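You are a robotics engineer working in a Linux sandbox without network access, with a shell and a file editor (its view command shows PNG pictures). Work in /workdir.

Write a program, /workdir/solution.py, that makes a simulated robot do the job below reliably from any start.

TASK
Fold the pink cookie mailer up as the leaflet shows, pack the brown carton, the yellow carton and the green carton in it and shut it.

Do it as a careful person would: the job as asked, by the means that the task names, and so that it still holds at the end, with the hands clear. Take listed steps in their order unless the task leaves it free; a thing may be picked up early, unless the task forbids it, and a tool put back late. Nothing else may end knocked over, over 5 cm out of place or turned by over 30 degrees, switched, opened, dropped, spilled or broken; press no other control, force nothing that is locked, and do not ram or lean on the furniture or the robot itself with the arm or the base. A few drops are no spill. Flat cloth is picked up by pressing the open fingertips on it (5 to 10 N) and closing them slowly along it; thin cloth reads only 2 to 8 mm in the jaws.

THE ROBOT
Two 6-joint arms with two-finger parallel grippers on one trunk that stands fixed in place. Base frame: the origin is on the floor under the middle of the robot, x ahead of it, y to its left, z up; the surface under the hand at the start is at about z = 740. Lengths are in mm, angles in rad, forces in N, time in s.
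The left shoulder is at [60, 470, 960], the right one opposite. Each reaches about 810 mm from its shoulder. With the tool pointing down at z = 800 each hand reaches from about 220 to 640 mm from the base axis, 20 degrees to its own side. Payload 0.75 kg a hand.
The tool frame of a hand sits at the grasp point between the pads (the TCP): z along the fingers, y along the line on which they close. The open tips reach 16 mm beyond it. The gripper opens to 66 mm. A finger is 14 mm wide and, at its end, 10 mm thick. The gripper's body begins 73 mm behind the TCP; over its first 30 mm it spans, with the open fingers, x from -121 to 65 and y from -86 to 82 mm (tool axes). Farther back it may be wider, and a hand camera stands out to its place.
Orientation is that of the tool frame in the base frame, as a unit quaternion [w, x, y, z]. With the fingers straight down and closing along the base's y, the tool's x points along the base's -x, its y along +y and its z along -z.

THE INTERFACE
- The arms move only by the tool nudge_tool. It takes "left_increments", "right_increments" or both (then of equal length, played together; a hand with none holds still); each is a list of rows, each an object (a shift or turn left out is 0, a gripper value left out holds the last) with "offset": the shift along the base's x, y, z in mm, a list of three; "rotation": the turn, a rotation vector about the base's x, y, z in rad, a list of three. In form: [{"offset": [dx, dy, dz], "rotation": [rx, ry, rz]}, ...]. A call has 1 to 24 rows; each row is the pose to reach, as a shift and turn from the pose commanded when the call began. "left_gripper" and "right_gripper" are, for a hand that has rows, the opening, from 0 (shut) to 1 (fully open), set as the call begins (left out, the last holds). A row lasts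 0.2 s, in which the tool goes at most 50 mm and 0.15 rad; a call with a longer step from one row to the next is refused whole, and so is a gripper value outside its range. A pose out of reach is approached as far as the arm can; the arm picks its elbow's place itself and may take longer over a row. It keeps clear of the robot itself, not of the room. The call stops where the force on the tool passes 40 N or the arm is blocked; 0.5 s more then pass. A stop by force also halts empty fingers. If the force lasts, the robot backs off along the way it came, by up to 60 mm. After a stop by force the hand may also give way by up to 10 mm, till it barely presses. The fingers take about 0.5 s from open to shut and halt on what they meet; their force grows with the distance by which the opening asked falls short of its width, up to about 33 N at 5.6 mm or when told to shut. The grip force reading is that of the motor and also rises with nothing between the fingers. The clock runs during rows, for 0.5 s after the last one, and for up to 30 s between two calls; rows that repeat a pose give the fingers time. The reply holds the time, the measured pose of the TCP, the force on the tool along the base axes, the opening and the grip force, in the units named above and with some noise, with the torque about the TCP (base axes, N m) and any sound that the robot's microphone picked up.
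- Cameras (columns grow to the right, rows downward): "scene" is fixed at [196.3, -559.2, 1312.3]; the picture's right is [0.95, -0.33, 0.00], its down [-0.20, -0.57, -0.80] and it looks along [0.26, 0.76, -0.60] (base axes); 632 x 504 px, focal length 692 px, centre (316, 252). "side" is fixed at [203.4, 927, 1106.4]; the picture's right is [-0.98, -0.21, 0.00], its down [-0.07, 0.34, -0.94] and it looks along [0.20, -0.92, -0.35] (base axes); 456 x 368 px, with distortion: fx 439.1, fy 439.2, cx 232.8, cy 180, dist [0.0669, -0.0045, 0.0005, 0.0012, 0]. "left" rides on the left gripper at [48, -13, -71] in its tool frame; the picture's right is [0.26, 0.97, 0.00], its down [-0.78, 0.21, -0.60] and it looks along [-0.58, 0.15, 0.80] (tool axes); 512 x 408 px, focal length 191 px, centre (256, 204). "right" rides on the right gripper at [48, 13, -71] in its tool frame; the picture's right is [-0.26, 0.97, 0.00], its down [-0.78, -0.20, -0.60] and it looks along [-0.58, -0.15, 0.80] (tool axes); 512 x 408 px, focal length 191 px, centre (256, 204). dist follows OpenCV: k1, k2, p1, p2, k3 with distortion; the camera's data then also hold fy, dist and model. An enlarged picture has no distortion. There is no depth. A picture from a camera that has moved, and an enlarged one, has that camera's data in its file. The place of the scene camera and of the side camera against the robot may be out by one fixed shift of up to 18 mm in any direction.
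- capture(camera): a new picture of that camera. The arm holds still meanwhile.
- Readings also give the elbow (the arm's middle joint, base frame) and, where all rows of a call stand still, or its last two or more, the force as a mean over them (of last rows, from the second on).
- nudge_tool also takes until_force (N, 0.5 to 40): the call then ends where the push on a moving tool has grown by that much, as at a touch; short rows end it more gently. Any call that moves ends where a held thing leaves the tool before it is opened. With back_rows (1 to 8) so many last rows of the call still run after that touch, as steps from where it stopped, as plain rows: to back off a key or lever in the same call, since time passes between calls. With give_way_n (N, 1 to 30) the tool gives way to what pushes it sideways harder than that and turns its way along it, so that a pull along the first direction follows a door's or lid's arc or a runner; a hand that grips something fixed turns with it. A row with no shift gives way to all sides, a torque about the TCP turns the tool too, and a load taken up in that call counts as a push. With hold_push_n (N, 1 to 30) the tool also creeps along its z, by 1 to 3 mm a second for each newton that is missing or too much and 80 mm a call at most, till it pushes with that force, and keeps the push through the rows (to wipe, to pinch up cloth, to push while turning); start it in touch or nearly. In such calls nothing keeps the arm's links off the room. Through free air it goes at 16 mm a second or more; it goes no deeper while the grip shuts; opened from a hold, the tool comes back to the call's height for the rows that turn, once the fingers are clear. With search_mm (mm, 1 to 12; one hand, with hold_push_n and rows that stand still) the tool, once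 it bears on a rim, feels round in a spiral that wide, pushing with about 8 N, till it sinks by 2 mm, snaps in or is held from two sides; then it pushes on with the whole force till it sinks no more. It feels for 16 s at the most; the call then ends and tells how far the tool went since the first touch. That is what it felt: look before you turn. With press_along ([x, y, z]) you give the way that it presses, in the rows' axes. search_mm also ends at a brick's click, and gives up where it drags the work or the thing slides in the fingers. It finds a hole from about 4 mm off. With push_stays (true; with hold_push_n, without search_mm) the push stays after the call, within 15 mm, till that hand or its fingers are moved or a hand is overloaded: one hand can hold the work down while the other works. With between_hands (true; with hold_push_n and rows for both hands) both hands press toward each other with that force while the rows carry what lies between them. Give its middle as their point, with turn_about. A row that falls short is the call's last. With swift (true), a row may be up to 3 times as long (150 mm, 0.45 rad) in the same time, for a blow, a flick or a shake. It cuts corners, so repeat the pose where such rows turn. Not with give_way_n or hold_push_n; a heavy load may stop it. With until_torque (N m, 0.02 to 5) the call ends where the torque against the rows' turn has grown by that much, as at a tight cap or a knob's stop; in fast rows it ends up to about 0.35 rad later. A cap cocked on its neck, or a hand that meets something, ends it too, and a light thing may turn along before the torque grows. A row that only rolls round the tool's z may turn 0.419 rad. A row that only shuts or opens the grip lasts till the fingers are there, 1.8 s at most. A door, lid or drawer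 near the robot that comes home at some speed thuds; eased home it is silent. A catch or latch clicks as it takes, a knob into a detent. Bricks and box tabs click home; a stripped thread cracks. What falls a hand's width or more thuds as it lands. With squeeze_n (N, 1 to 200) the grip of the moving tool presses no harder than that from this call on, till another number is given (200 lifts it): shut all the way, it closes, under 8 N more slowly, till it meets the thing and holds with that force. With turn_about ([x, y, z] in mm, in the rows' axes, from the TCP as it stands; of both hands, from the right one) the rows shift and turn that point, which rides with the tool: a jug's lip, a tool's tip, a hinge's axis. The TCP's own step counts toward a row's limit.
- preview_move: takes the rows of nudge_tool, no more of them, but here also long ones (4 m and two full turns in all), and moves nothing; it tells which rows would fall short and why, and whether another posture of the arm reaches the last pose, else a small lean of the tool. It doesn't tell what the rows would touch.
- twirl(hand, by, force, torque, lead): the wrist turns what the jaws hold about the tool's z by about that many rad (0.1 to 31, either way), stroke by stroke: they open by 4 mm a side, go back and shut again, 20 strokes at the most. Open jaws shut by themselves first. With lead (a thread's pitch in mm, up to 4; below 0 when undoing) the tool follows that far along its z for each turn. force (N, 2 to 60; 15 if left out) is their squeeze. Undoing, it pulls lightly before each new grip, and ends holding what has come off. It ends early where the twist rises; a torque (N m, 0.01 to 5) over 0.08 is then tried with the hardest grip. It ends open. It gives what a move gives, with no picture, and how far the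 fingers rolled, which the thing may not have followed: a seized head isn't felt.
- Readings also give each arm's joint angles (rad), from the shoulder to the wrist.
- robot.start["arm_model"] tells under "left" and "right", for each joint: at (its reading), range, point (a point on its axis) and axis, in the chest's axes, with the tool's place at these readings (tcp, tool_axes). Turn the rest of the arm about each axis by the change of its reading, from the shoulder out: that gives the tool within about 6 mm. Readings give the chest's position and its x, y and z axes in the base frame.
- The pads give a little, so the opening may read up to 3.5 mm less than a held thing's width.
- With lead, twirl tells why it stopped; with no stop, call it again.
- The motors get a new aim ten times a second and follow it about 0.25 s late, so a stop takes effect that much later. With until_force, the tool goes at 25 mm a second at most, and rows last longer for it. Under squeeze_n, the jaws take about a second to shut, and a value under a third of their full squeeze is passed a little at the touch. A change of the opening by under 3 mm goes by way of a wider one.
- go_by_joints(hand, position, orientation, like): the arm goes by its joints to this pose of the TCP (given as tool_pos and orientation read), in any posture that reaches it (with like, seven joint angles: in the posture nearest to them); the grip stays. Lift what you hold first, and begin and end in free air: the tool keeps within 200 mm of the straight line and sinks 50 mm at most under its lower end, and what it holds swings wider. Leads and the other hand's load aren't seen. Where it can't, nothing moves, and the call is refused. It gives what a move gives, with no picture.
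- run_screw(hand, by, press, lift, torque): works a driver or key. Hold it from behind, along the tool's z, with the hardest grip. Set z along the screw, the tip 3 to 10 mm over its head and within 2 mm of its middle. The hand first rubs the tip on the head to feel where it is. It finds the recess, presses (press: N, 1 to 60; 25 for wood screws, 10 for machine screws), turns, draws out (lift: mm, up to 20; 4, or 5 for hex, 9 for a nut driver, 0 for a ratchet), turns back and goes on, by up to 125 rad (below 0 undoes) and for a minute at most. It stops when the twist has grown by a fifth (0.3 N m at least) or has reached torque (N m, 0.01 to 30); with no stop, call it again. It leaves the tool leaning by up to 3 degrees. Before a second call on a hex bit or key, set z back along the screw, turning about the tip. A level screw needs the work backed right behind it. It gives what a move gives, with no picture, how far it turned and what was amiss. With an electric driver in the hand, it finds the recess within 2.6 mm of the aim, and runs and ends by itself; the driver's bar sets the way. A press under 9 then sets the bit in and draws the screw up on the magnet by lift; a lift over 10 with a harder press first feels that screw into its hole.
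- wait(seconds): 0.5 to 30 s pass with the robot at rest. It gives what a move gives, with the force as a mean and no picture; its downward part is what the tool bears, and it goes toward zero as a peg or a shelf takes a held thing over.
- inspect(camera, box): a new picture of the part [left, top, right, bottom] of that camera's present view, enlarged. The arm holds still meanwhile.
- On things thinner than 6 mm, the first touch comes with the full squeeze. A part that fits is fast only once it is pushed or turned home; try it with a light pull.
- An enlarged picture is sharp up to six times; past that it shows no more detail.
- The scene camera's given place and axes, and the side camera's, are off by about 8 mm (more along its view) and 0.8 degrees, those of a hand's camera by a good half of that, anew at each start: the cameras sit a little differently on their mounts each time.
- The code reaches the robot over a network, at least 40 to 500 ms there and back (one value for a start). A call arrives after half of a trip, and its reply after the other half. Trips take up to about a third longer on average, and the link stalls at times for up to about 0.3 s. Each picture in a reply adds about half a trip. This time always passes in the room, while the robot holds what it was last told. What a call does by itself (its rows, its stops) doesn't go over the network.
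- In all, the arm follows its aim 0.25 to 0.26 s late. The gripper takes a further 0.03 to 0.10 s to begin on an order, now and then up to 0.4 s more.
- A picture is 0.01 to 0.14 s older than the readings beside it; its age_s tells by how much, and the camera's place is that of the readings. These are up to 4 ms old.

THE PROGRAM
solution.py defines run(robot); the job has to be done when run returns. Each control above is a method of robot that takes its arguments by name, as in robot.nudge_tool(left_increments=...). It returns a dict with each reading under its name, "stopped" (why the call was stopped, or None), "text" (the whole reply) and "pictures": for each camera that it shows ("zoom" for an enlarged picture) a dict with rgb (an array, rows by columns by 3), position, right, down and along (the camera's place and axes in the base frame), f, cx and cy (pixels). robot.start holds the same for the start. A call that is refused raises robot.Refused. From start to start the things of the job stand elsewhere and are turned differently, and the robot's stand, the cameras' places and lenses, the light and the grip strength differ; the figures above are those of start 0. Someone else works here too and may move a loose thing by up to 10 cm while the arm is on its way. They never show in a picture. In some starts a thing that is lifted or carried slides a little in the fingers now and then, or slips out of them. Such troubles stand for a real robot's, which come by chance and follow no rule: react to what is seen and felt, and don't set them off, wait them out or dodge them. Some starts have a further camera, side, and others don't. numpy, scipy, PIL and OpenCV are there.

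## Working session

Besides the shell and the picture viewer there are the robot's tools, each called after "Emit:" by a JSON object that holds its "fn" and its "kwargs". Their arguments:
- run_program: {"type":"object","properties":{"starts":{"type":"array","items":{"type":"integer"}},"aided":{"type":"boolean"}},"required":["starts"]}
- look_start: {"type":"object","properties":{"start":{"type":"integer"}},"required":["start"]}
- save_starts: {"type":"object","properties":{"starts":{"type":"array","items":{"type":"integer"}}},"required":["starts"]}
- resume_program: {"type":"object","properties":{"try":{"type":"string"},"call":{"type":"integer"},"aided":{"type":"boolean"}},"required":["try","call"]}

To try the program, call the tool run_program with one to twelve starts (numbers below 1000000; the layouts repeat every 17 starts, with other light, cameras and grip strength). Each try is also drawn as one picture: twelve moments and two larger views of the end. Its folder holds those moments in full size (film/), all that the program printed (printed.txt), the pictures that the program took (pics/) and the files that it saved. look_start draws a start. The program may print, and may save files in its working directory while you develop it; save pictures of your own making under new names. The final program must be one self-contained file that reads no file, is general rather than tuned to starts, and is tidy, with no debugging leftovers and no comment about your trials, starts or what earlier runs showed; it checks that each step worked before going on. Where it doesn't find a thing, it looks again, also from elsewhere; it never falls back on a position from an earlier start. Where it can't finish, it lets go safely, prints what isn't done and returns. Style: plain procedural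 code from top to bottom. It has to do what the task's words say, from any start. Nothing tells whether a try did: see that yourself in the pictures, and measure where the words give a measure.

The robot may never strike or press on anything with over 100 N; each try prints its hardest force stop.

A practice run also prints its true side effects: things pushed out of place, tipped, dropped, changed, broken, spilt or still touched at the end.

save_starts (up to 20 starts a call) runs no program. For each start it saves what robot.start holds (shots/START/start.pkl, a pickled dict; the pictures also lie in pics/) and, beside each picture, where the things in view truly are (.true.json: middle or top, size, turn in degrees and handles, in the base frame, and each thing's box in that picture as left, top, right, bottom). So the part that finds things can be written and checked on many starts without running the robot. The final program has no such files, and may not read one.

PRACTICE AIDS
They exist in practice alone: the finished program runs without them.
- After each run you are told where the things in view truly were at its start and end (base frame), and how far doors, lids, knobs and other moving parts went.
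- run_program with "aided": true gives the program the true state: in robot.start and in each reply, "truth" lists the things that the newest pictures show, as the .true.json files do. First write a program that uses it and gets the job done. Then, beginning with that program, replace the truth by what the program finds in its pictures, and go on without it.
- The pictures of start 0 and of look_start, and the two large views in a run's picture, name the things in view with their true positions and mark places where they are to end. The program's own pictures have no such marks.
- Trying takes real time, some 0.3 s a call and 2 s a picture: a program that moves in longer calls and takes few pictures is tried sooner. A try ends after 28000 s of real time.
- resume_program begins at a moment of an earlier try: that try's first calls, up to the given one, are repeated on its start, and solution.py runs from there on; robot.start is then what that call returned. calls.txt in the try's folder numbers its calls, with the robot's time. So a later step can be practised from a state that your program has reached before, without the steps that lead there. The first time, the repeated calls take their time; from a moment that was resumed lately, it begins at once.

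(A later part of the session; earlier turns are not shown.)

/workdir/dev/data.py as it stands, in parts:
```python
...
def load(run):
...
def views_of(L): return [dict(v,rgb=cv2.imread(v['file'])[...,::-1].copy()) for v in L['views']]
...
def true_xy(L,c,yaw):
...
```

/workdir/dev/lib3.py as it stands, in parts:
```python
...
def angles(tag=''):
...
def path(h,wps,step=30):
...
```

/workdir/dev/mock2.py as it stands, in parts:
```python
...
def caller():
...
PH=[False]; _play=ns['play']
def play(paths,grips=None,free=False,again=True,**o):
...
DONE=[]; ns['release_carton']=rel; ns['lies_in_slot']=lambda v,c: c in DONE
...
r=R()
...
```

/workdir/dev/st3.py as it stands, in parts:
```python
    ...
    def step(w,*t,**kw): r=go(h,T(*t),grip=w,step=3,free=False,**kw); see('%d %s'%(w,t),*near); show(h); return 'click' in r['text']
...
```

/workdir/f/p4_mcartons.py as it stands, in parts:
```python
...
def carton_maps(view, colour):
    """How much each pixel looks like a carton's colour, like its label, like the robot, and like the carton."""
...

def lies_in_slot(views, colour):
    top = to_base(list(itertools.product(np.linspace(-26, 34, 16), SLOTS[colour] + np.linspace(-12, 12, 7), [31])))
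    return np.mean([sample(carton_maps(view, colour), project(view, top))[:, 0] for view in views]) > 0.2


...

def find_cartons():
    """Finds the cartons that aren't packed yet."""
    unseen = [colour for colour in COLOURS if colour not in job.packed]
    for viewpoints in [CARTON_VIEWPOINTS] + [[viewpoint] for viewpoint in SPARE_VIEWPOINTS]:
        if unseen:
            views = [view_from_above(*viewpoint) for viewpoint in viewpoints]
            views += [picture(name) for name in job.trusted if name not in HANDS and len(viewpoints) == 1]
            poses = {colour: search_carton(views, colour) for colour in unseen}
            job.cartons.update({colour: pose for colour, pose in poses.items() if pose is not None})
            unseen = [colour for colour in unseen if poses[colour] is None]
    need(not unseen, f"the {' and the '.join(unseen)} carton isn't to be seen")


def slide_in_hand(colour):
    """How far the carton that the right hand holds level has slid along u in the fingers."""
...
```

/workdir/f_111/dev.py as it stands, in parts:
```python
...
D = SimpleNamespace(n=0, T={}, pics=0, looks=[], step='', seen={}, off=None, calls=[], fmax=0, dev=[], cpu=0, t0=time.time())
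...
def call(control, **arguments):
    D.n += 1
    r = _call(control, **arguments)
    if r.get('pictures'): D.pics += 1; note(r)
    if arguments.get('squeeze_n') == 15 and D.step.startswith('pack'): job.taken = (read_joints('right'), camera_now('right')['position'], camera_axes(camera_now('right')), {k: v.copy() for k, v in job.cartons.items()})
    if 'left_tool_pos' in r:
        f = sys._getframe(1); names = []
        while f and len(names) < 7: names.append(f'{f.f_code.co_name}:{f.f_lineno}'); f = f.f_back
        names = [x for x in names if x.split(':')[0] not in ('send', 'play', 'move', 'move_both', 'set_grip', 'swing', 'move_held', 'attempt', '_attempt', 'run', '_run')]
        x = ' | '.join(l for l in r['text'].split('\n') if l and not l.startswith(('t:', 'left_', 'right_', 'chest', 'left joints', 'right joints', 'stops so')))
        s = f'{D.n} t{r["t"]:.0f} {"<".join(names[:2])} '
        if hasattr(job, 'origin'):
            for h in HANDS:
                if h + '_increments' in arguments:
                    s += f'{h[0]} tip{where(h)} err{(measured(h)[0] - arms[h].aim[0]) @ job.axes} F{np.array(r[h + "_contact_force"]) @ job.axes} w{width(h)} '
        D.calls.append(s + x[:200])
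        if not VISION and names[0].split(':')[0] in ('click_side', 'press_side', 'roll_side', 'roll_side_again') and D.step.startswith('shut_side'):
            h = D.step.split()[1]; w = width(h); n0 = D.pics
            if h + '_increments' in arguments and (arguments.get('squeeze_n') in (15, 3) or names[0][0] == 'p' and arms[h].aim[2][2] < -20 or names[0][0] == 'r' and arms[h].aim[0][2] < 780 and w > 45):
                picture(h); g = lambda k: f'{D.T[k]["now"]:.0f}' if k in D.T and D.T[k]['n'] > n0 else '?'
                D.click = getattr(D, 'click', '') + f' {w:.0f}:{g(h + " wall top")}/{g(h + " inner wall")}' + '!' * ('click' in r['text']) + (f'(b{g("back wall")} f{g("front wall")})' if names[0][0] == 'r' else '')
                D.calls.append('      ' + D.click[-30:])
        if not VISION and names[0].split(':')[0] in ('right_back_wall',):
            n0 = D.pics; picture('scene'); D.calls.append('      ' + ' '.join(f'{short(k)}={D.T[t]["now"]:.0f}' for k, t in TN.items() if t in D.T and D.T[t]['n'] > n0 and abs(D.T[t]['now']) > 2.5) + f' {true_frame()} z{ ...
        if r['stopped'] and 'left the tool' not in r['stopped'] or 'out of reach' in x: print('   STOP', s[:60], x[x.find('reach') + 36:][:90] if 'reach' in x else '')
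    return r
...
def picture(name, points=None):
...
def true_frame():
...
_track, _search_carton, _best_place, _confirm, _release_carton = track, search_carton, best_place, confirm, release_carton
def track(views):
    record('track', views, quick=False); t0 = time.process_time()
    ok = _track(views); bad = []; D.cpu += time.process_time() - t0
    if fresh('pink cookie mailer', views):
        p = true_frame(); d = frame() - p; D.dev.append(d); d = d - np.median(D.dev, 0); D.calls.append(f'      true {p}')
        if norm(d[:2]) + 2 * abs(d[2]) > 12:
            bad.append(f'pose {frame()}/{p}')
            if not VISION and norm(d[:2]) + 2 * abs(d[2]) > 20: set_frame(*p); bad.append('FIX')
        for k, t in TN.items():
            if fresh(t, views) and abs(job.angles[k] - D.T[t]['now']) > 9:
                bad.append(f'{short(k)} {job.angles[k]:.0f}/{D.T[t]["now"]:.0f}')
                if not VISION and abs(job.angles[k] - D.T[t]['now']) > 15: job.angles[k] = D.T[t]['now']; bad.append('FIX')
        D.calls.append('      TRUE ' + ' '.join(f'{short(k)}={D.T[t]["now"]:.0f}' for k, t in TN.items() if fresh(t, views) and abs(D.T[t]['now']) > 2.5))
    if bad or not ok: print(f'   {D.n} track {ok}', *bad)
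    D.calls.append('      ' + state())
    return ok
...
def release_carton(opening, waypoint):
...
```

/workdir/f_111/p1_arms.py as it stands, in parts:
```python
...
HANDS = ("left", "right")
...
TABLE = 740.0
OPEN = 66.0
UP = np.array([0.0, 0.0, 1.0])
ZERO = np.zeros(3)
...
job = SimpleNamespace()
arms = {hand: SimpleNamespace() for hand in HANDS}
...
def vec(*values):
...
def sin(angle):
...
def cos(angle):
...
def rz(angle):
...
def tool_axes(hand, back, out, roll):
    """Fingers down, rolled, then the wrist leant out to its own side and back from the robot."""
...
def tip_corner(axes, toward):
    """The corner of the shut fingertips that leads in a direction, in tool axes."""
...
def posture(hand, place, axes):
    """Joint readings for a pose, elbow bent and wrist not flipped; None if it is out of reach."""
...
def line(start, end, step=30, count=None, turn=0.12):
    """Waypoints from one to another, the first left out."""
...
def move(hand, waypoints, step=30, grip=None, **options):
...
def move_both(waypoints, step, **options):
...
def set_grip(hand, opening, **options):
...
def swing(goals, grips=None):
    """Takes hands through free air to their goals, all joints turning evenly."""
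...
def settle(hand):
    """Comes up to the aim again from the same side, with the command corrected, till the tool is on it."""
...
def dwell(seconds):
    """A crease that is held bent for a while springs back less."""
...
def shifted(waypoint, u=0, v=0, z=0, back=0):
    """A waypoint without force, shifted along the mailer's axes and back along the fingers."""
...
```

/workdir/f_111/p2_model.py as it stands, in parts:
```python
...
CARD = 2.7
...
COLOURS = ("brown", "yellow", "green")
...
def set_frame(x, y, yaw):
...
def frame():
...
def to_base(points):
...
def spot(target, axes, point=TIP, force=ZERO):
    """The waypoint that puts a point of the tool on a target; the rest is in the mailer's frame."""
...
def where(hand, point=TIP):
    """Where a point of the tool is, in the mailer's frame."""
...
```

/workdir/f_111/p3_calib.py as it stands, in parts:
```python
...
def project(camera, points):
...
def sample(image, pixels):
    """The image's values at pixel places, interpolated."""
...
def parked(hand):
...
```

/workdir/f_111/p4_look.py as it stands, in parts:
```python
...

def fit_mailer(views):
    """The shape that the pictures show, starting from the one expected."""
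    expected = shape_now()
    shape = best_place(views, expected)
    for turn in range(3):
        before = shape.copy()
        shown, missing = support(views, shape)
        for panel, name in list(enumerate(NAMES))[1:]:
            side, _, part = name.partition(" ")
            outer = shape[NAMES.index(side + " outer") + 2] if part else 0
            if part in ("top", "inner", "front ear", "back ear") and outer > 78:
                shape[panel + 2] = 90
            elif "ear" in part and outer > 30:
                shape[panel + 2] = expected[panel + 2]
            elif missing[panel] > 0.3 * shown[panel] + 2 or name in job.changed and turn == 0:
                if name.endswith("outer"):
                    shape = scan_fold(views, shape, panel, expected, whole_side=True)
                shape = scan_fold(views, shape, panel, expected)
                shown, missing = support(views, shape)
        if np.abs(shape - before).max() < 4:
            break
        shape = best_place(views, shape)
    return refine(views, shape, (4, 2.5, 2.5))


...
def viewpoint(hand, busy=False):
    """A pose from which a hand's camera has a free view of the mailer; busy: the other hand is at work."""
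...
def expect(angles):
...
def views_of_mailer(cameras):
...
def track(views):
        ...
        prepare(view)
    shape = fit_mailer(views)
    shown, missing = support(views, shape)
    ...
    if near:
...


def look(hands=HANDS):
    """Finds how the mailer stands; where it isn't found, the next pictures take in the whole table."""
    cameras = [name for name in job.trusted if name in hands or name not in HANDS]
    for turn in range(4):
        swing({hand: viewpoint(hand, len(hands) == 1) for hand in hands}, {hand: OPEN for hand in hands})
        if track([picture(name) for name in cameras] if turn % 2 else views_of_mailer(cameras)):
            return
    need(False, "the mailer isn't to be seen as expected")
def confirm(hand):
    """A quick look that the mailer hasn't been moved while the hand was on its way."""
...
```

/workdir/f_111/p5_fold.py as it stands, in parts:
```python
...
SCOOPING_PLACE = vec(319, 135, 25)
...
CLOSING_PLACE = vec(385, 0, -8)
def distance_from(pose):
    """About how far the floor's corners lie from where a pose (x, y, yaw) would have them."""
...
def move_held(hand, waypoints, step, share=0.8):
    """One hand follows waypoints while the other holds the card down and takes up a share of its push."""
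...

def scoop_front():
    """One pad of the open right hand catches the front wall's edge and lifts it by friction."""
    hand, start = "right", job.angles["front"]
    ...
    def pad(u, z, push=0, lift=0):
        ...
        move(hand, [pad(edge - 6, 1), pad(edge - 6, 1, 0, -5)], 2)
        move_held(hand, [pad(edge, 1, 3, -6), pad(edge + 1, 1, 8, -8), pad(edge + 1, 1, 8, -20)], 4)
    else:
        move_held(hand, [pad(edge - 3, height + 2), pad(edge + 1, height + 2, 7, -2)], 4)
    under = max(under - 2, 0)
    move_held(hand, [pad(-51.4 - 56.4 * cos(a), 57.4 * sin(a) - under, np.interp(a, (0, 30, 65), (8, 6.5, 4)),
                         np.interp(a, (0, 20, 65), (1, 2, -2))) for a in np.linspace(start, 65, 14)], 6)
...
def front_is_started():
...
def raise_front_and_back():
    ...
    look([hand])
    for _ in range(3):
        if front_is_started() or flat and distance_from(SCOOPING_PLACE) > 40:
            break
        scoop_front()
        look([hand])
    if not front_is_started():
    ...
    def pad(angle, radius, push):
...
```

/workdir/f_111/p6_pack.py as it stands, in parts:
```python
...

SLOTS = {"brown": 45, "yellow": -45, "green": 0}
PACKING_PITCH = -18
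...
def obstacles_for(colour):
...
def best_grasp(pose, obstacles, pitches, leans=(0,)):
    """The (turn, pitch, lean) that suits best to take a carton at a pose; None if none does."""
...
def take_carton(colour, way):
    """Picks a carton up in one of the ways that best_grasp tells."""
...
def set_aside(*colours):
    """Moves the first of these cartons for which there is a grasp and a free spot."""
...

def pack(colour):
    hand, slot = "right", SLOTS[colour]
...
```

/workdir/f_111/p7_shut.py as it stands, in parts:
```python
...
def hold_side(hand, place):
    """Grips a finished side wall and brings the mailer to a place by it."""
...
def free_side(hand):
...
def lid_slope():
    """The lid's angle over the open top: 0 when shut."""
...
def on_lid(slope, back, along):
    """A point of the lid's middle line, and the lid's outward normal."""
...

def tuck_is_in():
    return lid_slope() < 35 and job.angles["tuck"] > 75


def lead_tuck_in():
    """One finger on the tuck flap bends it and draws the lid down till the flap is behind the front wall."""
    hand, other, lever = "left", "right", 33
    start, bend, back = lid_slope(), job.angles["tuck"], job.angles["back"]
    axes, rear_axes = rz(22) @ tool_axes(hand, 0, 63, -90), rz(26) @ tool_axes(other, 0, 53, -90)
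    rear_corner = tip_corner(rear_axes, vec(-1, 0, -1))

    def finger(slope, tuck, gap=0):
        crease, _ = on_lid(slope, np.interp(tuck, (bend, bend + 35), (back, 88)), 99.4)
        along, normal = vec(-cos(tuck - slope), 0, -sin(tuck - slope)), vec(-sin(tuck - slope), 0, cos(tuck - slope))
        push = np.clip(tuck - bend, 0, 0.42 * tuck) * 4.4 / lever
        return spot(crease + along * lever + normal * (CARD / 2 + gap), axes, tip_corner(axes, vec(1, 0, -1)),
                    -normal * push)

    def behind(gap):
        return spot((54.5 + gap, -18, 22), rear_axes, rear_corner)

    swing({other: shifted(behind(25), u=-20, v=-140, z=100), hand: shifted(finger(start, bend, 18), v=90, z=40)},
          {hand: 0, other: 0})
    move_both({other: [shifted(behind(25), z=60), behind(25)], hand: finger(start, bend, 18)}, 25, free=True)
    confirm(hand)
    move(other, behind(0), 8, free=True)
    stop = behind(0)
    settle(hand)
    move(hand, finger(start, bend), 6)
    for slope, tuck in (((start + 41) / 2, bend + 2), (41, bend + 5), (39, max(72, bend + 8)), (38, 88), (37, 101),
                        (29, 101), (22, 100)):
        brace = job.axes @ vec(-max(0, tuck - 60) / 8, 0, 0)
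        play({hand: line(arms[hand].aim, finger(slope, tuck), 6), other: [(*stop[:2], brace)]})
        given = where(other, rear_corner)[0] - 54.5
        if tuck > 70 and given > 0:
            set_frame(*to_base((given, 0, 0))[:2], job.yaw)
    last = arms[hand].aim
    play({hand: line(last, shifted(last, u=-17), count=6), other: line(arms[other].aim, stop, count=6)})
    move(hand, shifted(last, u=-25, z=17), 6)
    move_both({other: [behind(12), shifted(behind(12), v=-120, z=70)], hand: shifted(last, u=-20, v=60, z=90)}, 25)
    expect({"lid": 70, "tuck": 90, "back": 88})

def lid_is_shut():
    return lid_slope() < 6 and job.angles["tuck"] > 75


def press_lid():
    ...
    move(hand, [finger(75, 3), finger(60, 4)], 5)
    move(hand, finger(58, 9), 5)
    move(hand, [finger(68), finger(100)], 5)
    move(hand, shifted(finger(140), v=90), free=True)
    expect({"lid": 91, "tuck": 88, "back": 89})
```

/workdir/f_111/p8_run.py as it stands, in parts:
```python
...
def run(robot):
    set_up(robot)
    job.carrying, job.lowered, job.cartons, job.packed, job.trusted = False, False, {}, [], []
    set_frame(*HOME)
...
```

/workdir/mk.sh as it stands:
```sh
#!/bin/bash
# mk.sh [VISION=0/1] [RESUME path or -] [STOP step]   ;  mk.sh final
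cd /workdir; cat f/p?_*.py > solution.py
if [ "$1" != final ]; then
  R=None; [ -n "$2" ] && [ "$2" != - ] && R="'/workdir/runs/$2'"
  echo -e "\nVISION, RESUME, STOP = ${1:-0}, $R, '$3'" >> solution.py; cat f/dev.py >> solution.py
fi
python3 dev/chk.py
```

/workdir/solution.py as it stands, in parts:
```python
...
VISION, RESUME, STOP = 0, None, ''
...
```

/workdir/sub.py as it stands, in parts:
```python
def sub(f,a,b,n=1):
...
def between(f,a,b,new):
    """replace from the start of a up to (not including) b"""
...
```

```bash
cd /workdir && python3 - <<'E'
from sub import *
# busy looks only rescan what has been worked on
sub('p4_look.py','''def fit_mailer(views):
    """The shape that the pictures show, starting from the one expected."""''','''def fit_mailer(views, busy):
    """The shape that the pictures show; with a busy hand in the way, only folds just worked on may jump."""''')
sub('p4_look.py','''            elif missing[panel] > 0.3 * shown[panel] + 2 or name in job.changed and turn == 0:
''','''            elif busy and name not in job.changed:
                continue
            elif missing[panel] > 0.3 * shown[panel] + 2 or name in job.changed and turn == 0:
''')
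sub('p4_look.py','def track(views):','def track(views, busy):')
sub('p4_look.py','shape = fit_mailer(views)','shape = fit_mailer(views, busy)')
sub('p4_look.py','''    for turn in range(4):
        swing({hand: viewpoint(hand, len(hands) == 1) for hand in hands}, {hand: OPEN for hand in hands})
        if track([picture(name) for name in cameras] if turn % 2 else views_of_mailer(cameras)):
''','''    busy = len(hands) == 1
    for turn in range(4):
        swing({hand: viewpoint(hand, busy) for hand in hands}, {hand: OPEN for hand in hands})
        if track([picture(name) for name in cameras] if turn % 2 else views_of_mailer(cameras), busy and turn < 2):
''')
sub('dev.py','def track(views):','def track(views, busy):')
sub('dev.py','_track(views);','_track(views, busy);')
# scoop
sub('p5_fold.py','''def scoop_front():
    """One pad of the open right hand catches the front wall's edge and lifts it by friction."""''','''def scoop_front(firmer):
    """One pad of the open right hand catches the front wall's edge and lifts it by friction."""''')
sub('p5_fold.py','''        move_held(hand, [pad(edge, 1, 3, -6), pad(edge + 1, 1, 8, -8), pad(edge + 1, 1, 8, -20)], 4)
''','''        move_held(hand, [pad(edge, 1, 3, -6), pad(edge + 1, 1, 8 + 2 * firmer, -8),
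                         pad(edge + 1, 1, 8 + firmer, -20)], 4)
''')
sub('p5_fold.py','''np.interp(a, (0, 30, 65), (8, 6.5, 4)),''','''np.interp(a, (0, 30, 65), (push, 6.5, 4)),''')
sub('p5_fold.py','''    under = max(under - 2, 0)
''','''    under, push = max(under - 2, 0), 8 + firmer * (start < 4)
''')
sub('p5_fold.py','''    for _ in range(3):
        if front_is_started() or flat and distance_from(SCOOPING_PLACE) > 40:
            break
        scoop_front()
''','''    for firmer in (0, 2, 4, 2):
        if front_is_started() or flat and distance_from(SCOOPING_PLACE) > 40:
            break
        scoop_front(firmer)
''')
# packed cartons
between('p4_mcartons.py','def lies_in_slot','def find_cartons','''def place_in_box(views, colour):
    """The v at which a carton lies in the box; None if it isn't in it."""
    across = np.arange(-80, 81, 4)
    top = to_base(list(itertools.product(across, np.linspace(-26, 34, 16), [31])) @ np.eye(3)[[1, 0, 2]])
    tinted = np.mean([sample(carton_maps(view, colour), project(view, top))[:, 0] for view in views], 0)
    tinted = np.convolve(tinted.reshape(len(across), -1).mean(1), np.ones(9) / 9, "same")
    return across[tinted.argmax()] if tinted.max() > 0.22 else None


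def find_packed():
    """Notes which cartons the hands see in the box, and where."""
    views = views_of_mailer(HANDS)
    places = {colour: place_in_box(views, colour) for colour in COLOURS}
    job.packed = {colour: v for colour, v in places.items() if v is not None}
    job.cartons.update({colour: vec(*to_base((4, v, 0))[:2], job.yaw) for colour, v in job.packed.items()})


''')
E
sed -n '/^def place_in_box/,/^def find_cartons/p' f/p4_mcartons.py | tail -5; cat sub.py; grep -n "def to_base" -A3 f/p2_model.py; grep -n "track(" f/*.py
```

```text
    job.packed = {colour: v for colour, v in places.items() if v is not None}
    job.cartons.update({colour: vec(*to_base((4, v, 0))[:2], job.yaw) for colour, v in job.packed.items()})


def find_cartons():
def sub(f,a,b,n=1):
    f='/workdir/f/'+f if '/' not in f else f
    s=open(f).read(); assert s.count(a)>=1,(f,a); assert n==0 or s.count(a)==1,('many',f,a); open(f,'w').write(s.replace(a,b))
def between(f,a,b,new):
    """replace from the start of a up to (not including) b"""
    f='/workdir/f/'+f; s=open(f).read(); i=s.index(a); j=s.index(b,i+1) if b else len(s); open(f,'w').write(s[:i]+new+s[j:])
88:def to_base(points):
89-    return np.asarray(points, float) @ job.axes.T + job.origin
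90-
91-
f/dev.py:62:def track(views, busy):
f/dev.py:64:    ok = _track(views, busy); bad = []; D.cpu += time.process_time() - t0
f/p4_look.py:266:def track(views, busy):
f/p4_look.py:288:        if track([picture(name) for name in cameras] if turn % 2 else views_of_mailer(cameras), busy and turn < 2):
```

```bash
cd /workdir && python3 - <<'E'
from sub import *
sub('p4_mcartons.py','''    top = to_base(list(itertools.product(across, np.linspace(-26, 34, 16), [31])) @ np.eye(3)[[1, 0, 2]])
''','''    top = to_base([(u, v, 31) for v in across for u in np.linspace(-26, 34, 16)])
''')
sub('p6_pack.py','SLOTS = {"brown": 45, "yellow": -45, "green": 0}','SLOTS = (45, -45, 0)')
between('p6_pack.py','def pack(colour):',None,'''def over_box(u, v, z):
    return spot((u, v, z), tool_axes("right", PACKING_PITCH, 0, -180))


def sink_into_slot(u, slot, height, depth):
    """Lowers the hand between the packed cartons, a little aside if it lands on one; returns its v."""
    for aside in (0, -4, 4, -8, 8, 0):
        move("right", [over_box(u, slot + aside, height), over_box(u, slot + aside, depth)], 8)
        if where("right")[2] < depth + 9:
            break
        move("right", over_box(u, slot + aside, height), 8)
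    return slot + aside


def make_room(slot):
    """Opens the fingers in a slot, which pushes the cartons beside it apart."""
    hand = "right"
    swing({hand: over_box(4, -200, 150), "left": parked("left")}, {hand: 0})
    move(hand, over_box(6, slot, 105), 25, free=True)
    confirm(hand)
    move(hand, over_box(6, slot, 70), 12, free=True)
    settle(hand)
    v = sink_into_slot(6, slot, 42, 15)
    move(hand, [over_box(6, v, 15), over_box(6, slot, 15)], grip=38)
    set_grip(hand, 38)
    set_grip(hand, 10)
    move(hand, [over_box(6, slot, 60), over_box(4, slot, 115), over_box(4, -200, 150)], 25, free=True)


def pack(colour):
    def clearance(v):
        return min([abs(v - taken) for taken in job.packed.values()] + [60])

    hand, slot = "right", max(SLOTS, key=clearance)
    way = best_grasp(job.cartons[colour], obstacles_for(colour), [PACKING_PITCH])
    if not way:
        return set_aside(colour)
    q = posture(hand, *over_box(4, slot, 28)[:2])
    if q is None or q[1] > 1.18:
        hold_side("left", CLOSING_PLACE)
        return free_side("left")
    narrow = clearance(slot) < 60
    if narrow:
        make_room(slot)

    take_carton(colour, way)
    place, axes, _ = arms[hand].aim
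    move(hand, (vec(place[0], min(place[1], job.origin[1] - 280), TABLE + 100), axes, ZERO), 25)
    swing({hand: over_box(4, -280, 105)})
    move(hand, over_box(4, slot, 100), 25)
    look(["left"])
    u, depth = np.clip(3 - slide_in_hand(colour), -12, 9), 31 if narrow else 28
    move(hand, over_box(u, slot, 84), 10, free=True)
    settle(hand)
    v = sink_into_slot(u, slot, 54, depth) - 3 * np.sign(slot)
    release_carton(45, over_box(u, v, depth))
    move(hand, over_box(u, v, 70), 10)
    move(hand, [over_box(4, v, 115), over_box(4, -200, 150)], 25, free=True)
''')
sub('p8_run.py','job.carrying, job.lowered, job.cartons, job.packed, job.trusted = False, False, {}, [], []','job.carrying, job.lowered, job.cartons, job.packed, job.trusted = False, False, {}, {}, []')
between('p7_shut.py','def tuck_is_in','def lid_is_shut','''def tuck_is_in():
    """With the tuck flap outside, the lid springs far up."""
    return lid_slope() < 20 or lid_slope() < 33 and job.angles["tuck"] > 80


def lead_tuck_in():
    """A left finger bends the tuck flap and draws it behind the front wall; the right hand pushes the lid home."""
    hand, other, lever = "left", "right", 33
    start, bend, back = lid_slope(), job.angles["tuck"], job.angles["back"]
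    axes, rear_axes = rz(22) @ tool_axes(hand, 0, 63, -90), rz(26) @ tool_axes(other, 0, 53, -90)
    corner, rear_corner = tip_corner(axes, vec(1, 0, -1)), tip_corner(rear_axes, vec(-1, 0, -1))

    def finger(slope, tuck, gap=0):
        crease, _ = on_lid(slope, np.interp(tuck, (bend, bend + 35), (back, 88)), 99.4)
        along, normal = vec(-cos(tuck - slope), 0, -sin(tuck - slope)), vec(-sin(tuck - slope), 0, cos(tuck - slope))
        push = np.clip(tuck - bend, 0, 0.42 * tuck) * 4.4 / lever
        return spot(crease + along * lever + normal * (CARD / 2 + gap), axes, corner, -normal * push)

    def rear(u, z, v=-18, press=0):
        return spot((u, v, z), rear_axes, rear_corner, -press * UP)

    swing({other: rear(60, 122, -158), hand: shifted(finger(start, bend, 18), v=90, z=40)}, {hand: 0, other: 0})
    move_both({other: [rear(80, 82), rear(80, 22)], hand: finger(start, bend, 18)}, 25, free=True)
    confirm(hand)
    move(other, rear(54.5, 22), 8, free=True)
    stop = rear(54.5, 22)
    settle(hand)
    move(hand, finger(start, bend), 6)
    for slope, tuck in (((start + 41) / 2, bend + 2), (41, bend + 5), (39, max(72, bend + 8)), (38, 88), (37, 101),
                        (29, 101), (21, 100)):
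        brace = job.axes @ vec(-max(0, tuck - 60) / 8, 0, 0)
        play({hand: line(arms[hand].aim, finger(slope, tuck), 6), other: [(*stop[:2], brace)]})
        given = where(other, rear_corner)[0] - 54.5
        if tuck > 70 and given > 0:
            set_frame(*to_base((given, 0, 0))[:2], job.yaw)

    before = where(hand)
    move(other, [stop, rear(74, 24)], 5)
    set_frame(*to_base((max(0, where(hand)[0] - before[0] - 3), 0, 0))[:2], job.yaw)
    move(other, [rear(74, 95), rear(-6, 104, -10)], 20)
    move(other, [rear(-6, 85, -10), rear(-6, 80, -10, 5), rear(-8, 70, -10, 8)], 4)
    away = spot((-80, 0, where(hand, corner)[2] + 4), axes, corner)
    move(hand, away, 8)
    move(other, [rear(-10, 62, -10, 9), rear(-10, 59, -10, 12)], 4)
    dwell(6)
    move(other, [rear(-10, 62, -10), rear(-10, 85, -10)], 5)
    move_both({other: rear(10, 130, -130), hand: shifted(away, v=60, z=90)}, 25)
    expect({"lid": 90, "tuck": 88, "back": 90})


''')
sub('p7_shut.py','''def lid_is_shut():
    return lid_slope() < 6 and job.angles["tuck"] > 75
''','''def lid_is_shut():
    return lid_slope() < 5
''')
sub('p7_shut.py','''    move(hand, finger(58, 9), 5)
''','''    move(hand, finger(58, 9), 5)
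    dwell(10)
''')
sub('dev.py','''        if r['stopped'] and''','''        if D.step == 'lead_tuck_in' and names[0].startswith('lead_tuck_in') and 'tip' in s and arms['left'].aim[0][2] < 825 and 'back wall' in D.T:
            n0 = D.pics; picture('side'); picture('scene'); g = lambda k: f'{D.T[k]["now"]:.0f}' if k in D.T and D.T[k]['n'] > n0 else '?'
            D.click = getattr(D, 'click', '') + f' {g("lid")}/{g("tuck flap")}'; D.calls.append(f'      {D.click[-10:]} {true_frame()} {frame()}')
        if r['stopped'] and''')
E
cat > dev/t2.py <<'E'
import sys; sys.path.insert(0,'/workdir/dev')
from data import *
import data
for s in (17,18,19,20,23,24,27,28):
    d=load(f'111_start{s}'); out=''
    for L in d['looks']:
        if L['kind']=='track' and L['step'].startswith(('pack','shut_side right')) and 'look_after' in L['caller']:
            m=L['T']['pink cookie mailer']; R=rz(m['yaw']+90)[:2,:2]; set_frame(*true_xy(L,m['centre'],m['yaw']+90))
            V=[v for v in views_of(L) if v['name'] in HANDS]; out+=' |'
            for c in COLOURS:
                q=(vec(*L['T'][c+' carton']['centre'][:2])-m['centre'][:2])@R; inside=abs(q[1])<80 and abs(q[0])<50
                across=np.arange(-80,81,4); top=to_base([(u,v,31) for v in across for u in np.linspace(-26,34,16)])
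                t=np.mean([sample(carton_maps(w,c),project(w,top))[:,0] for w in V],0); t=np.convolve(t.reshape(len(across),-1).mean(1),np.ones(9)/9,'same')
                out+=f' {t.max():.2f}'+(f'@{across[t.argmax()]-q[1]:.0f}' if inside else '-')
    print(s,out)
E
python3 dev/t2.py; ./mk.sh 1; cat dev/mock2.py | head -60
```

```text
17  | 0.00- 0.00- 0.00- | 0.56@-5 0.01- 0.00- | 0.54@-3 0.57@-2 0.00- | 0.53@-5 0.57@-4 0.59@-2
18  | 0.00- 0.00- 0.00- | 0.54@5 0.00- 0.00- | 0.54@2 0.53@-9 0.01- | 0.54@2 0.57@-3 0.56@-3
19  | 0.00- 0.00- 0.00- | 0.57@-2 0.01- 0.00- | 0.60@-5 0.58@-3 0.00- | 0.61@-3 0.58@2 0.55@-7
20  | 0.00- 0.00- 0.00- | 0.55@-12 0.02- 0.00- | 0.55@-6 0.64@-2 0.00- | 0.52@2 0.65@-1 0.60@3
23  | 0.00- 0.00- 0.00- | 0.54@4 0.01- 0.00- | 0.54@-3 0.54@2 0.00- | 0.53@2 0.54@5 0.61@3
24  | 0.00- 0.00- 0.00- | 0.52@-3 0.00- 0.00- | 0.54@-2 0.54@-1 0.00- | 0.53@-2 0.54@-1 0.59@-1
27  | 0.00- 0.00- 0.00- | 0.56@-2 0.00- 0.00- | 0.52@-2 0.52@-2 0.00- | 0.52@2 0.54@-2 0.00- | 0.48@3 0.50@-3 0.93@-5
28  | 0.00- 0.00- 0.00- | 0.57@-0 0.00- 0.00- | 0.57@-0 0.00- 0.00- | 0.54@1 0.56@3 0.00- | 0.58@-1 0.51@9 0.56@3
"""Runs the final-style program on an ideal kinematic robot: only for vetting paths."""
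import sys,pickle,glob,json,numpy as np,os,math,cv2,traceback
from scipy.spatial.transform import Rotation as Rot
src=''.join(open(f).read() for f in sorted(glob.glob('/workdir/f/p?_*.py')))
ns={}; exec(compile(src,'solution.py','exec'),ns); globals().update({k:v for k,v in ns.items() if not k.startswith('__')})
np.set_printoptions(precision=1,suppress=True,linewidth=200)
MAIN=__name__=='__main__'
start=int(sys.argv[1]) if MAIN else 12; STOP=sys.argv[2] if len(sys.argv)>2 and MAIN else ''; T={}
for f in glob.glob(f'/workdir/shots/{start}/pics/*.true.json'):
    for t in json.load(open(f))['things']: T[t['name']]=t
def caller():
    n=[f'{f.name}:{f.lineno}' for f in traceback.extract_stack() if f.filename=='solution.py' and f.name not in ('send','play','move','move_both','set_grip','swing','move_held','attempt','run')]
    return '<'.join(n[::-1][:2])
class R:
    Refused=KeyError
    def __init__(s): s.start=pickle.load(open(f'/workdir/shots/{start}/start.pkl','rb')); s.t=0; s.n=0; s.pics=0
    def reply(s):
        r=dict(s.start); r['text']=''; r['t']=s.t; s.n+=1; r['stopped']=None
        for h in HANDS:
            q=joints_for(h,*arms[h].aim[:2],arms[h].q); p,M=chain(h,q)[:2]; x,y,z,w=Rot.from_matrix(M).as_quat()
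            r[h+'_tool_pos']=p; r[h+'_orientation']=[w,x,y,z]; r[h+'_joint angles']=np.insert(q,2,0); r[h+'_grip_width']=arms[h].opening or (40 if job.carrying else 8.5)
        return r
    def nudge_tool(s,**k): s.t+=.9+.2*len(k.get('left_increments') or k['right_increments']); return s.reply()
    def inspect(s,**k): s.t+=.4; s.pics+=1; return s.reply()
    capture=go_by_joints=wait=inspect
NAMES=['tip']*2+['finger']*8+['rail','plate','cam','d405','mount','body','wrist']
_HP={}
def hp(h,w):
    k=(h,round(w))
    if k not in _HP:
        X=[block_edges(*b) for b in hand_blocks(h,w)]; _HP[k]=(np.vstack(X),np.concatenate([[n]*len(x) for n,x in zip(NAMES,X)]))
    return _HP[k]
_PP={}
for n_,p_ in PANELS.items():
    poly_=np.array(p_[3],np.float32); lo_,hi_=poly_.min(0),poly_.max(0)
    pts_=[(u,v) for u in np.arange(lo_[0]+3,hi_[0],8) for v in np.arange(lo_[1]+3,hi_[1],8) if cv2.pointPolygonTest(poly_,(float(u),float(v)),False)>0]
    pts_+=[tuple(x) for a,b in zip(poly_,np.roll(poly_,-1,0)) for x in np.linspace(a,b,max(2,int(norm(a-b)/5)))]
    _PP[n_]=np.c_[np.array(pts_),np.full(len(pts_),1.2)]
H=np.full(table_grid(5).shape[:2],999.); G0=table_grid(5)[0,0,:2]
def clearance(pose,w,only,free):
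    out={}; F=panel_frames(job.angles); W={h:hp(h,w[h])[0]@pose[h][1].T+pose[h][0] for h in pose}
    for h in only:
        X,N=hp(h,w[h]); p,A=pose[h]; B=hand_blocks(h,w[h]); o=OTHER[h]; m=N!='tip'
        if h=='right' and PH[0]:
            c=np.round((W[h][:,:2]-G0)/5).astype(int); np.minimum.at(H,(c[:,1],c[:,0]),W[h][:,2]-740)
        i=W[h][m][:,2].argmin()
        if N[m][i]!='finger' or W[h][m][i,2]<741: out[h[0]+':'+N[m][i]+'-table']=W[h][m][i,2]-742.5
        d=gap_to_blocks(W[h],STAND)[:,0]; out[h[0]+':'+N[d.argmin()]+'-stand']=d.min()
        d=(556+(W[h][:,2]-740)*.25-W[h][:,0])+(W[h][:,1]<-10)*99; out[h[0]+':'+N[d.argmin()]+'-leaflet']=d.min()
        for a,b in ((h,o),(o,h)):
            d=gap_to_blocks((W[a]-pose[b][0])@pose[b][1],hand_blocks(b,w[b])); i,j=np.unravel_index(d.argmin(),d.shape); nm={a:hp(a,w[a])[1][i],b:NAMES[j]}
            k='l:%s-r:%s'%(nm['left'],nm['right']); out[k]=min(out.get(k,99),d.min())
        for n,X in _PP.items():
            d=gap_to_blocks((to_base(X@F[n][0].T+F[n][1])-p)@A,B).min(0)-1.2
            for j in np.where(d<12)[0]:
                if j<10 and not free: continue
                if j<10 and abs(F[n][0][2,2])>.999 and F[n][1][2]<1: continue
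                k=h[0]+':'+NAMES[j]+'-'+n.replace('left ','L').replace('right ','R').replace(' ',''); out[k]=min(out.get(k,99),d[j])
        for c,cp in job.cartons.items():
            d=gap_to_blocks((carton_points(cp)-p)@A,B).min(0); j=d.argmin()
```

```bash
cd /workdir && python3 - <<'E'
from sub import *
sub('p4_mcartons.py','''    tinted = np.convolve(tinted.reshape(len(across), -1).mean(1), np.ones(9) / 9, "same")
    return across[tinted.argmax()] if tinted.max() > 0.22 else None
''','''    tinted = np.clip(tinted.reshape(len(across), -1).mean(1) - 0.1, 0, None)
    return across @ tinted / tinted.sum() if tinted.sum() > 1.5 else None
''')
E
sed -i "s/t=np.convolve(.*$/t=np.clip(t.reshape(len(across),-1).mean(1)-.1,0,None)/; s/out+=f' {t.max():.2f}'+(f'@{across\[t.argmax()\]-q\[1\]:.0f}'/out+=f' {t.sum():.1f}'+(f'@{across@t\/t.sum()-q[1]:.0f}'/" dev/t2.py; python3 dev/t2.py; sed -n '60,200p' dev/mock2.py
```

```text
17  | 0.0- 0.0- 0.0- | 6.9@-7 0.0- 0.0- | 7.1@-12 7.2@3 0.0- | 5.8@-9 5.4@-5 6.0@-0
18  | 0.0- 0.0- 0.0- | 6.6@-6 0.0- 0.0- | 6.5@-8 5.6@-3 0.0- | 5.7@-8 6.2@3 5.6@-0
19  | 0.0- 0.0- 0.0- | 6.6@-10 0.0- 0.0- | 7.5@-11 5.9@-1 0.0- | 6.1@-10 6.4@-2 6.3@-2
20  | 0.0- 0.0- 0.0- | 6.5@-5 0.0- 0.0- | 6.8@-7 6.9@1 0.0- | 4.9@2 6.1@2 5.4@4
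23  | 0.0- 0.0- 0.0- | 6.2@-5 0.0- 0.0- | 6.7@-13 5.6@-0 0.0- | 5.1@-2 4.9@11 6.9@-2
24  | 0.0- 0.0- 0.0- | 6.2@-7 0.0- 0.0- | 6.6@-12 5.5@-4 0.0- | 5.0@-4 6.2@-0 6.0@-3
27  | 0.0- 0.0- 0.0- | 6.3@-8 0.0- 0.0- | 6.2@-12 4.8@-3 0.0- | 6.2@-11 5.2@-2 0.0- | 4.2@-6 5.3@0 8.8@-3
28  | 0.0- 0.0- 0.0- | 6.8@-7 0.0- 0.0- | 6.9@-6 0.0- 0.0- | 6.5@-8 6.1@-1 0.0- | 5.9@-1 4.5@10 6.4@-3
            d=gap_to_blocks((carton_points(cp)-p)@A,B).min(0); j=d.argmin()
            if not job.carrying and 'take_carton' not in caller(): out[h[0]+':'+NAMES[j]+'-'+c]=d[j]
    return out
PH=[False]; _play=ns['play']
def play(paths,grips=None,free=False,again=True,**o):
    n=max(len(v) for v in paths.values()); worst={}; w={h:(grips or {}).get(h,arms[h].opening) for h in HANDS}
    if job.carrying: w['right']=40
    sw='swing' in [f.name for f in traceback.extract_stack()[-3:]]
    for i in sorted(set(np.linspace(0,n-1,min(n,12)).round().astype(int))):
        pose={h:(paths[h][min(i,len(paths[h])-1)][:2] if h in paths else arms[h].aim[:2]) for h in HANDS}
        for k,d in clearance(pose,w,paths,free).items():
            if d<(15 if '-r:' in k else 10 if sw or 'stand' in k or 'leaflet' in k else 6 if 'table' in k else 2) and d<worst.get(k,(99,))[0]: worst[k]=(d,i)
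    if worst: print('  ','SW' if sw else 'fr' if free else '  ',caller(),' '.join('%s %.0f@%d/%d'%(k,d,i,n) for k,(d,i) in sorted(worst.items(),key=lambda x:x[1])[:4]))
    for h,v in paths.items():
        q=arms[h].q; rg=arms[h].limits
        for i,x in enumerate(v):
            q2=joints_for(h,x[0],x[1],q)
            if norm(true_pose(h,q2)[0]-x[0])>.5 or (q2<rg[:,0]+.05).any() or (q2>rg[:,1]-.09).any() or q2[2]<.2 or np.abs(q2-q).max()>.35 or q2[4]<.3: print('   REACH',caller(),h,i,n,np.round(q2,2).tolist()); break
            q=q2
    return _play(paths,grips,free,again,**o)
ns['play']=play; ns['picture']=lambda *a:{'x':1}
def cal():
    m=T['pink cookie mailer']; set_frame(*m['centre'][:2],wrap(m['yaw']+90)); job.trusted=['left','right','scene','side']
    job.cartons={c:vec(*T[c+' carton']['centre'][:2],T[c+' carton']['yaw']+90) for c in COLOURS}
    for h in HANDS: ns['swing']({h:ns['viewpoint'](h),OTHER[h]:parked(OTHER[h])})
cal.__name__='calibrate'; ns['calibrate']=cal; ns['track']=lambda *a,**k:True; ns['confirm']=lambda h:None; ns['search_carton']=lambda v,c: job.cartons[c].copy()
ns['slide_in_hand']=lambda c:0; _pk=ns['release_carton']
def rel(o,w):
    _pk(o,w)
    if o<50: DONE.append(COLOURS[len(DONE)])
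DONE=[]; ns['release_carton']=rel; ns['lies_in_slot']=lambda v,c: c in DONE
_need=ns['need']; ns['need']=lambda ok,why:None if 'fingers' in why else _need(ok,why)
_attempt=ns['attempt']
def attempt(step,*b):
    print('%.0f %s %s'%(r.t,step.__name__,b),{c:p.round().tolist() for c,p in job.cartons.items()} if step.__name__ in ('slide_blank',) else '')
    if STOP and step.__name__==STOP: raise SystemExit
    _attempt(step,*b)
ns['attempt']=attempt
r=R()
if MAIN:
    try: ns['run'](r)
    except SystemExit: pass
    print('mock time %.0f s, calls %d, pics %d'%(r.t,r.n,r.pics)); np.save('/tmp/H.npy',H)
```

```bash
cd /workdir && python3 - <<'E'
from sub import *
sub('p4_mcartons.py','''    """The v at which a carton lies in the box; None if it isn't in it."""''','''    """The v at which a carton lies in the box, or None; the side that shows makes it look nearer the middle."""''')
sub('p4_mcartons.py','return across @ tinted / tinted.sum() if','return 1.2 * across @ tinted / tinted.sum() if')
sub('/workdir/dev/mock2.py',"ns['lies_in_slot']=lambda v,c: c in DONE","ns['place_in_box']=lambda v,c: (45,-45,0)[DONE.index(c)] if c in DONE else None")
sub('/workdir/dev/mock2.py',"def play(paths,grips=None,free=False,again=True,**o):\n","def play(paths,grips=None,free=False,again=True,**o):\n    if QUIET[0]: return _play(paths,grips,free,again,**o)\n")
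sub('/workdir/dev/mock2.py',"PH=[False];","QUIET=[bool(os.environ.get('FROM'))]; PH=[False];")
sub('/workdir/dev/mock2.py',"    if STOP and","    if step.__name__==os.environ.get('FROM'): QUIET[0]=False\n    if STOP and")
E
time FROM=pack python3 dev/mock2.py 8 2>&1 | cut -c1-170 | tail -62; ./mk.sh 1
```

```text
0 calibrate () 
12 set_aside ('green', 'brown', 'yellow') 
50 set_aside ('brown', 'yellow') 
83 set_aside ('yellow',) 
123 slide_blank () {'brown': [380.0, -250.0, 0.0], 'yellow': [470.0, -250.0, 0.0], 'green': [560.0, -250.0, 0.0]}
152 raise_front_and_back () 
265 crease_front () 
297 fold_ears ('left',) 
348 fold_ears ('right',) 
400 shut_side ('left',) 
485 shut_side ('right',) 
572 pack ('brown',) 
   REACH sink_into_slot:1921<pack:1968 right 6 8 [1.13, 1.13, 0.63, -0.3, 1.26, -1.94]
619 pack ('yellow',) 
665 pack ('green',) 
      make_room:1937<pack:1957 r:finger-brown -2@0/2 r:finger-yellow -2@0/2
      make_room:1938<pack:1957 r:finger-brown -2@0/1 r:finger-yellow -2@0/1
      release_carton:1880<pack:1969 r:tip-brown 0@0/1 r:tip-yellow 0@0/1
716 fold_flaps ('left',) 
   fr fold_tuck:2025<fold_flaps:2060 l:tip-tuck -5@0/6
   fr fold_wing:2040<fold_flaps:2063 l:finger-Lwing 2@8/9
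      fold_wing:2042<fold_flaps:2063 l:rail-Lwing 1@2/3
780 fold_flaps ('right',) 
   fr fold_wing:2040<fold_flaps:2063 r:finger-Rwing 2@8/9
      fold_wing:2042<fold_flaps:2063 r:rail-Rwing 1@2/3
824 lower_lid () 
   fr lower_lid:2097 l:finger-front -4@0/1 l:tip-front 0@0/1
      lower_lid:2099 r:body-tuck -18@18/19 r:rail-tuck -13@18/19 r:rail-lid -12@18/19 r:cam-Rwing -9@18/19
      lower_lid:2100 r:rail-tuck -13@2/18 r:body-tuck -12@0/18 r:cam-Rwing -7@0/18 r:rail-lid -6@0/18
849 lead_tuck_in () 
   fr lead_tuck_in:2130 r:finger-lid -4@3/4 r:finger-back -4@3/4 r:tip-back -2@3/4 r:rail-lid -1@3/4
      lead_tuck_in:2137 r:rail-lid -1@0/5 r:rail-Rwing 0@0/5
      lead_tuck_in:2137 r:rail-lid -1@0/5 r:rail-Rwing 0@0/5
      lead_tuck_in:2137 r:rail-lid -1@0/2 r:rail-Rwing 0@0/2
      lead_tuck_in:2137 r:rail-lid -1@0/2 r:rail-Rwing 0@0/2
      lead_tuck_in:2137 r:rail-lid -1@0/2 r:rail-Rwing 0@0/2 l:rail-tuck 0@0/2
      lead_tuck_in:2137 r:rail-lid -1@0/3 r:rail-Rwing 0@0/3
      lead_tuck_in:2137 r:rail-lid -1@0/3 r:rail-Rwing 0@0/3
      lead_tuck_in:2143 r:rail-lid -1@0/5 r:rail-Rwing 0@0/5
      lead_tuck_in:2145 r:rail-lid -3@8/9 r:cam-lid -3@8/9 r:cam-Rwing -2@8/9 r:rail-tuck 1@8/9
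      lead_tuck_in:2146 r:rail-lid -13@5/12 r:rail-Rwing -13@10/12 r:rail-tuck -13@7/12 r:cam-Rwing -7@9/12
      lead_tuck_in:2148 l:plate-stand 2@4/5
      lead_tuck_in:2149 r:rail-lid -13@1/5 r:rail-Rwing -13@3/5 r:body-lid -11@4/5 r:body-Rwing -11@4/5
      lead_tuck_in:2151 r:rail-Rwing -13@6/8 r:rail-tuck -13@6/8 r:rail-lid -13@6/8 r:body-lid -11@0/8
      lead_tuck_in:2152 l:plate-stand 7@0/6
The mailer is folded, packed and shut.
mock time 892 s, calls 400, pics 10
real	1m20.027s
user	1m18.479s
sys	0m0.201s
```

```bash
cd /workdir && python3 - <<'E'
from sub import *
sub('/workdir/dev/mock2.py',"    if job.carrying: w['right']=40\n","    if job.carrying: w['right']=40\n    if 'lead_tuck' in caller() and arms['left'].aim[0][2]<835: job.angles.update(lid=88 if arms['right'].aim[0][2]<818 and arms['right'].aim[0][2]>790 else 68,tuck=100,back=90)\n")
E
FROM=lead_tuck_in python3 dev/mock2.py 8 2>&1 | cut -c1-170 | tail -9
```

```text
      lead_tuck_in:2137 r:rail-lid -1@0/5 r:rail-Rwing 0@0/5
      lead_tuck_in:2137 r:rail-lid -1@0/2 r:rail-Rwing 0@0/2
      lead_tuck_in:2137 r:rail-lid -1@0/2 r:rail-Rwing 0@0/2
      lead_tuck_in:2137 r:rail-lid -1@0/2 r:rail-Rwing 0@0/2 l:rail-tuck 0@0/2
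      lead_tuck_in:2137 r:rail-lid -1@0/3 r:rail-Rwing 0@0/3
      lead_tuck_in:2148 l:plate-stand 2@4/5
      lead_tuck_in:2152 l:plate-stand 7@0/6
The mailer is folded, packed and shut.
mock time 892 s, calls 400, pics 10
```

```bash
cd /workdir && python3 - <<'E'
from sub import *
sub('p7_shut.py','away = spot((-80, 0,','away = spot((-67, 0,')
E
./mk.sh 1
```

```text
(no output)
```

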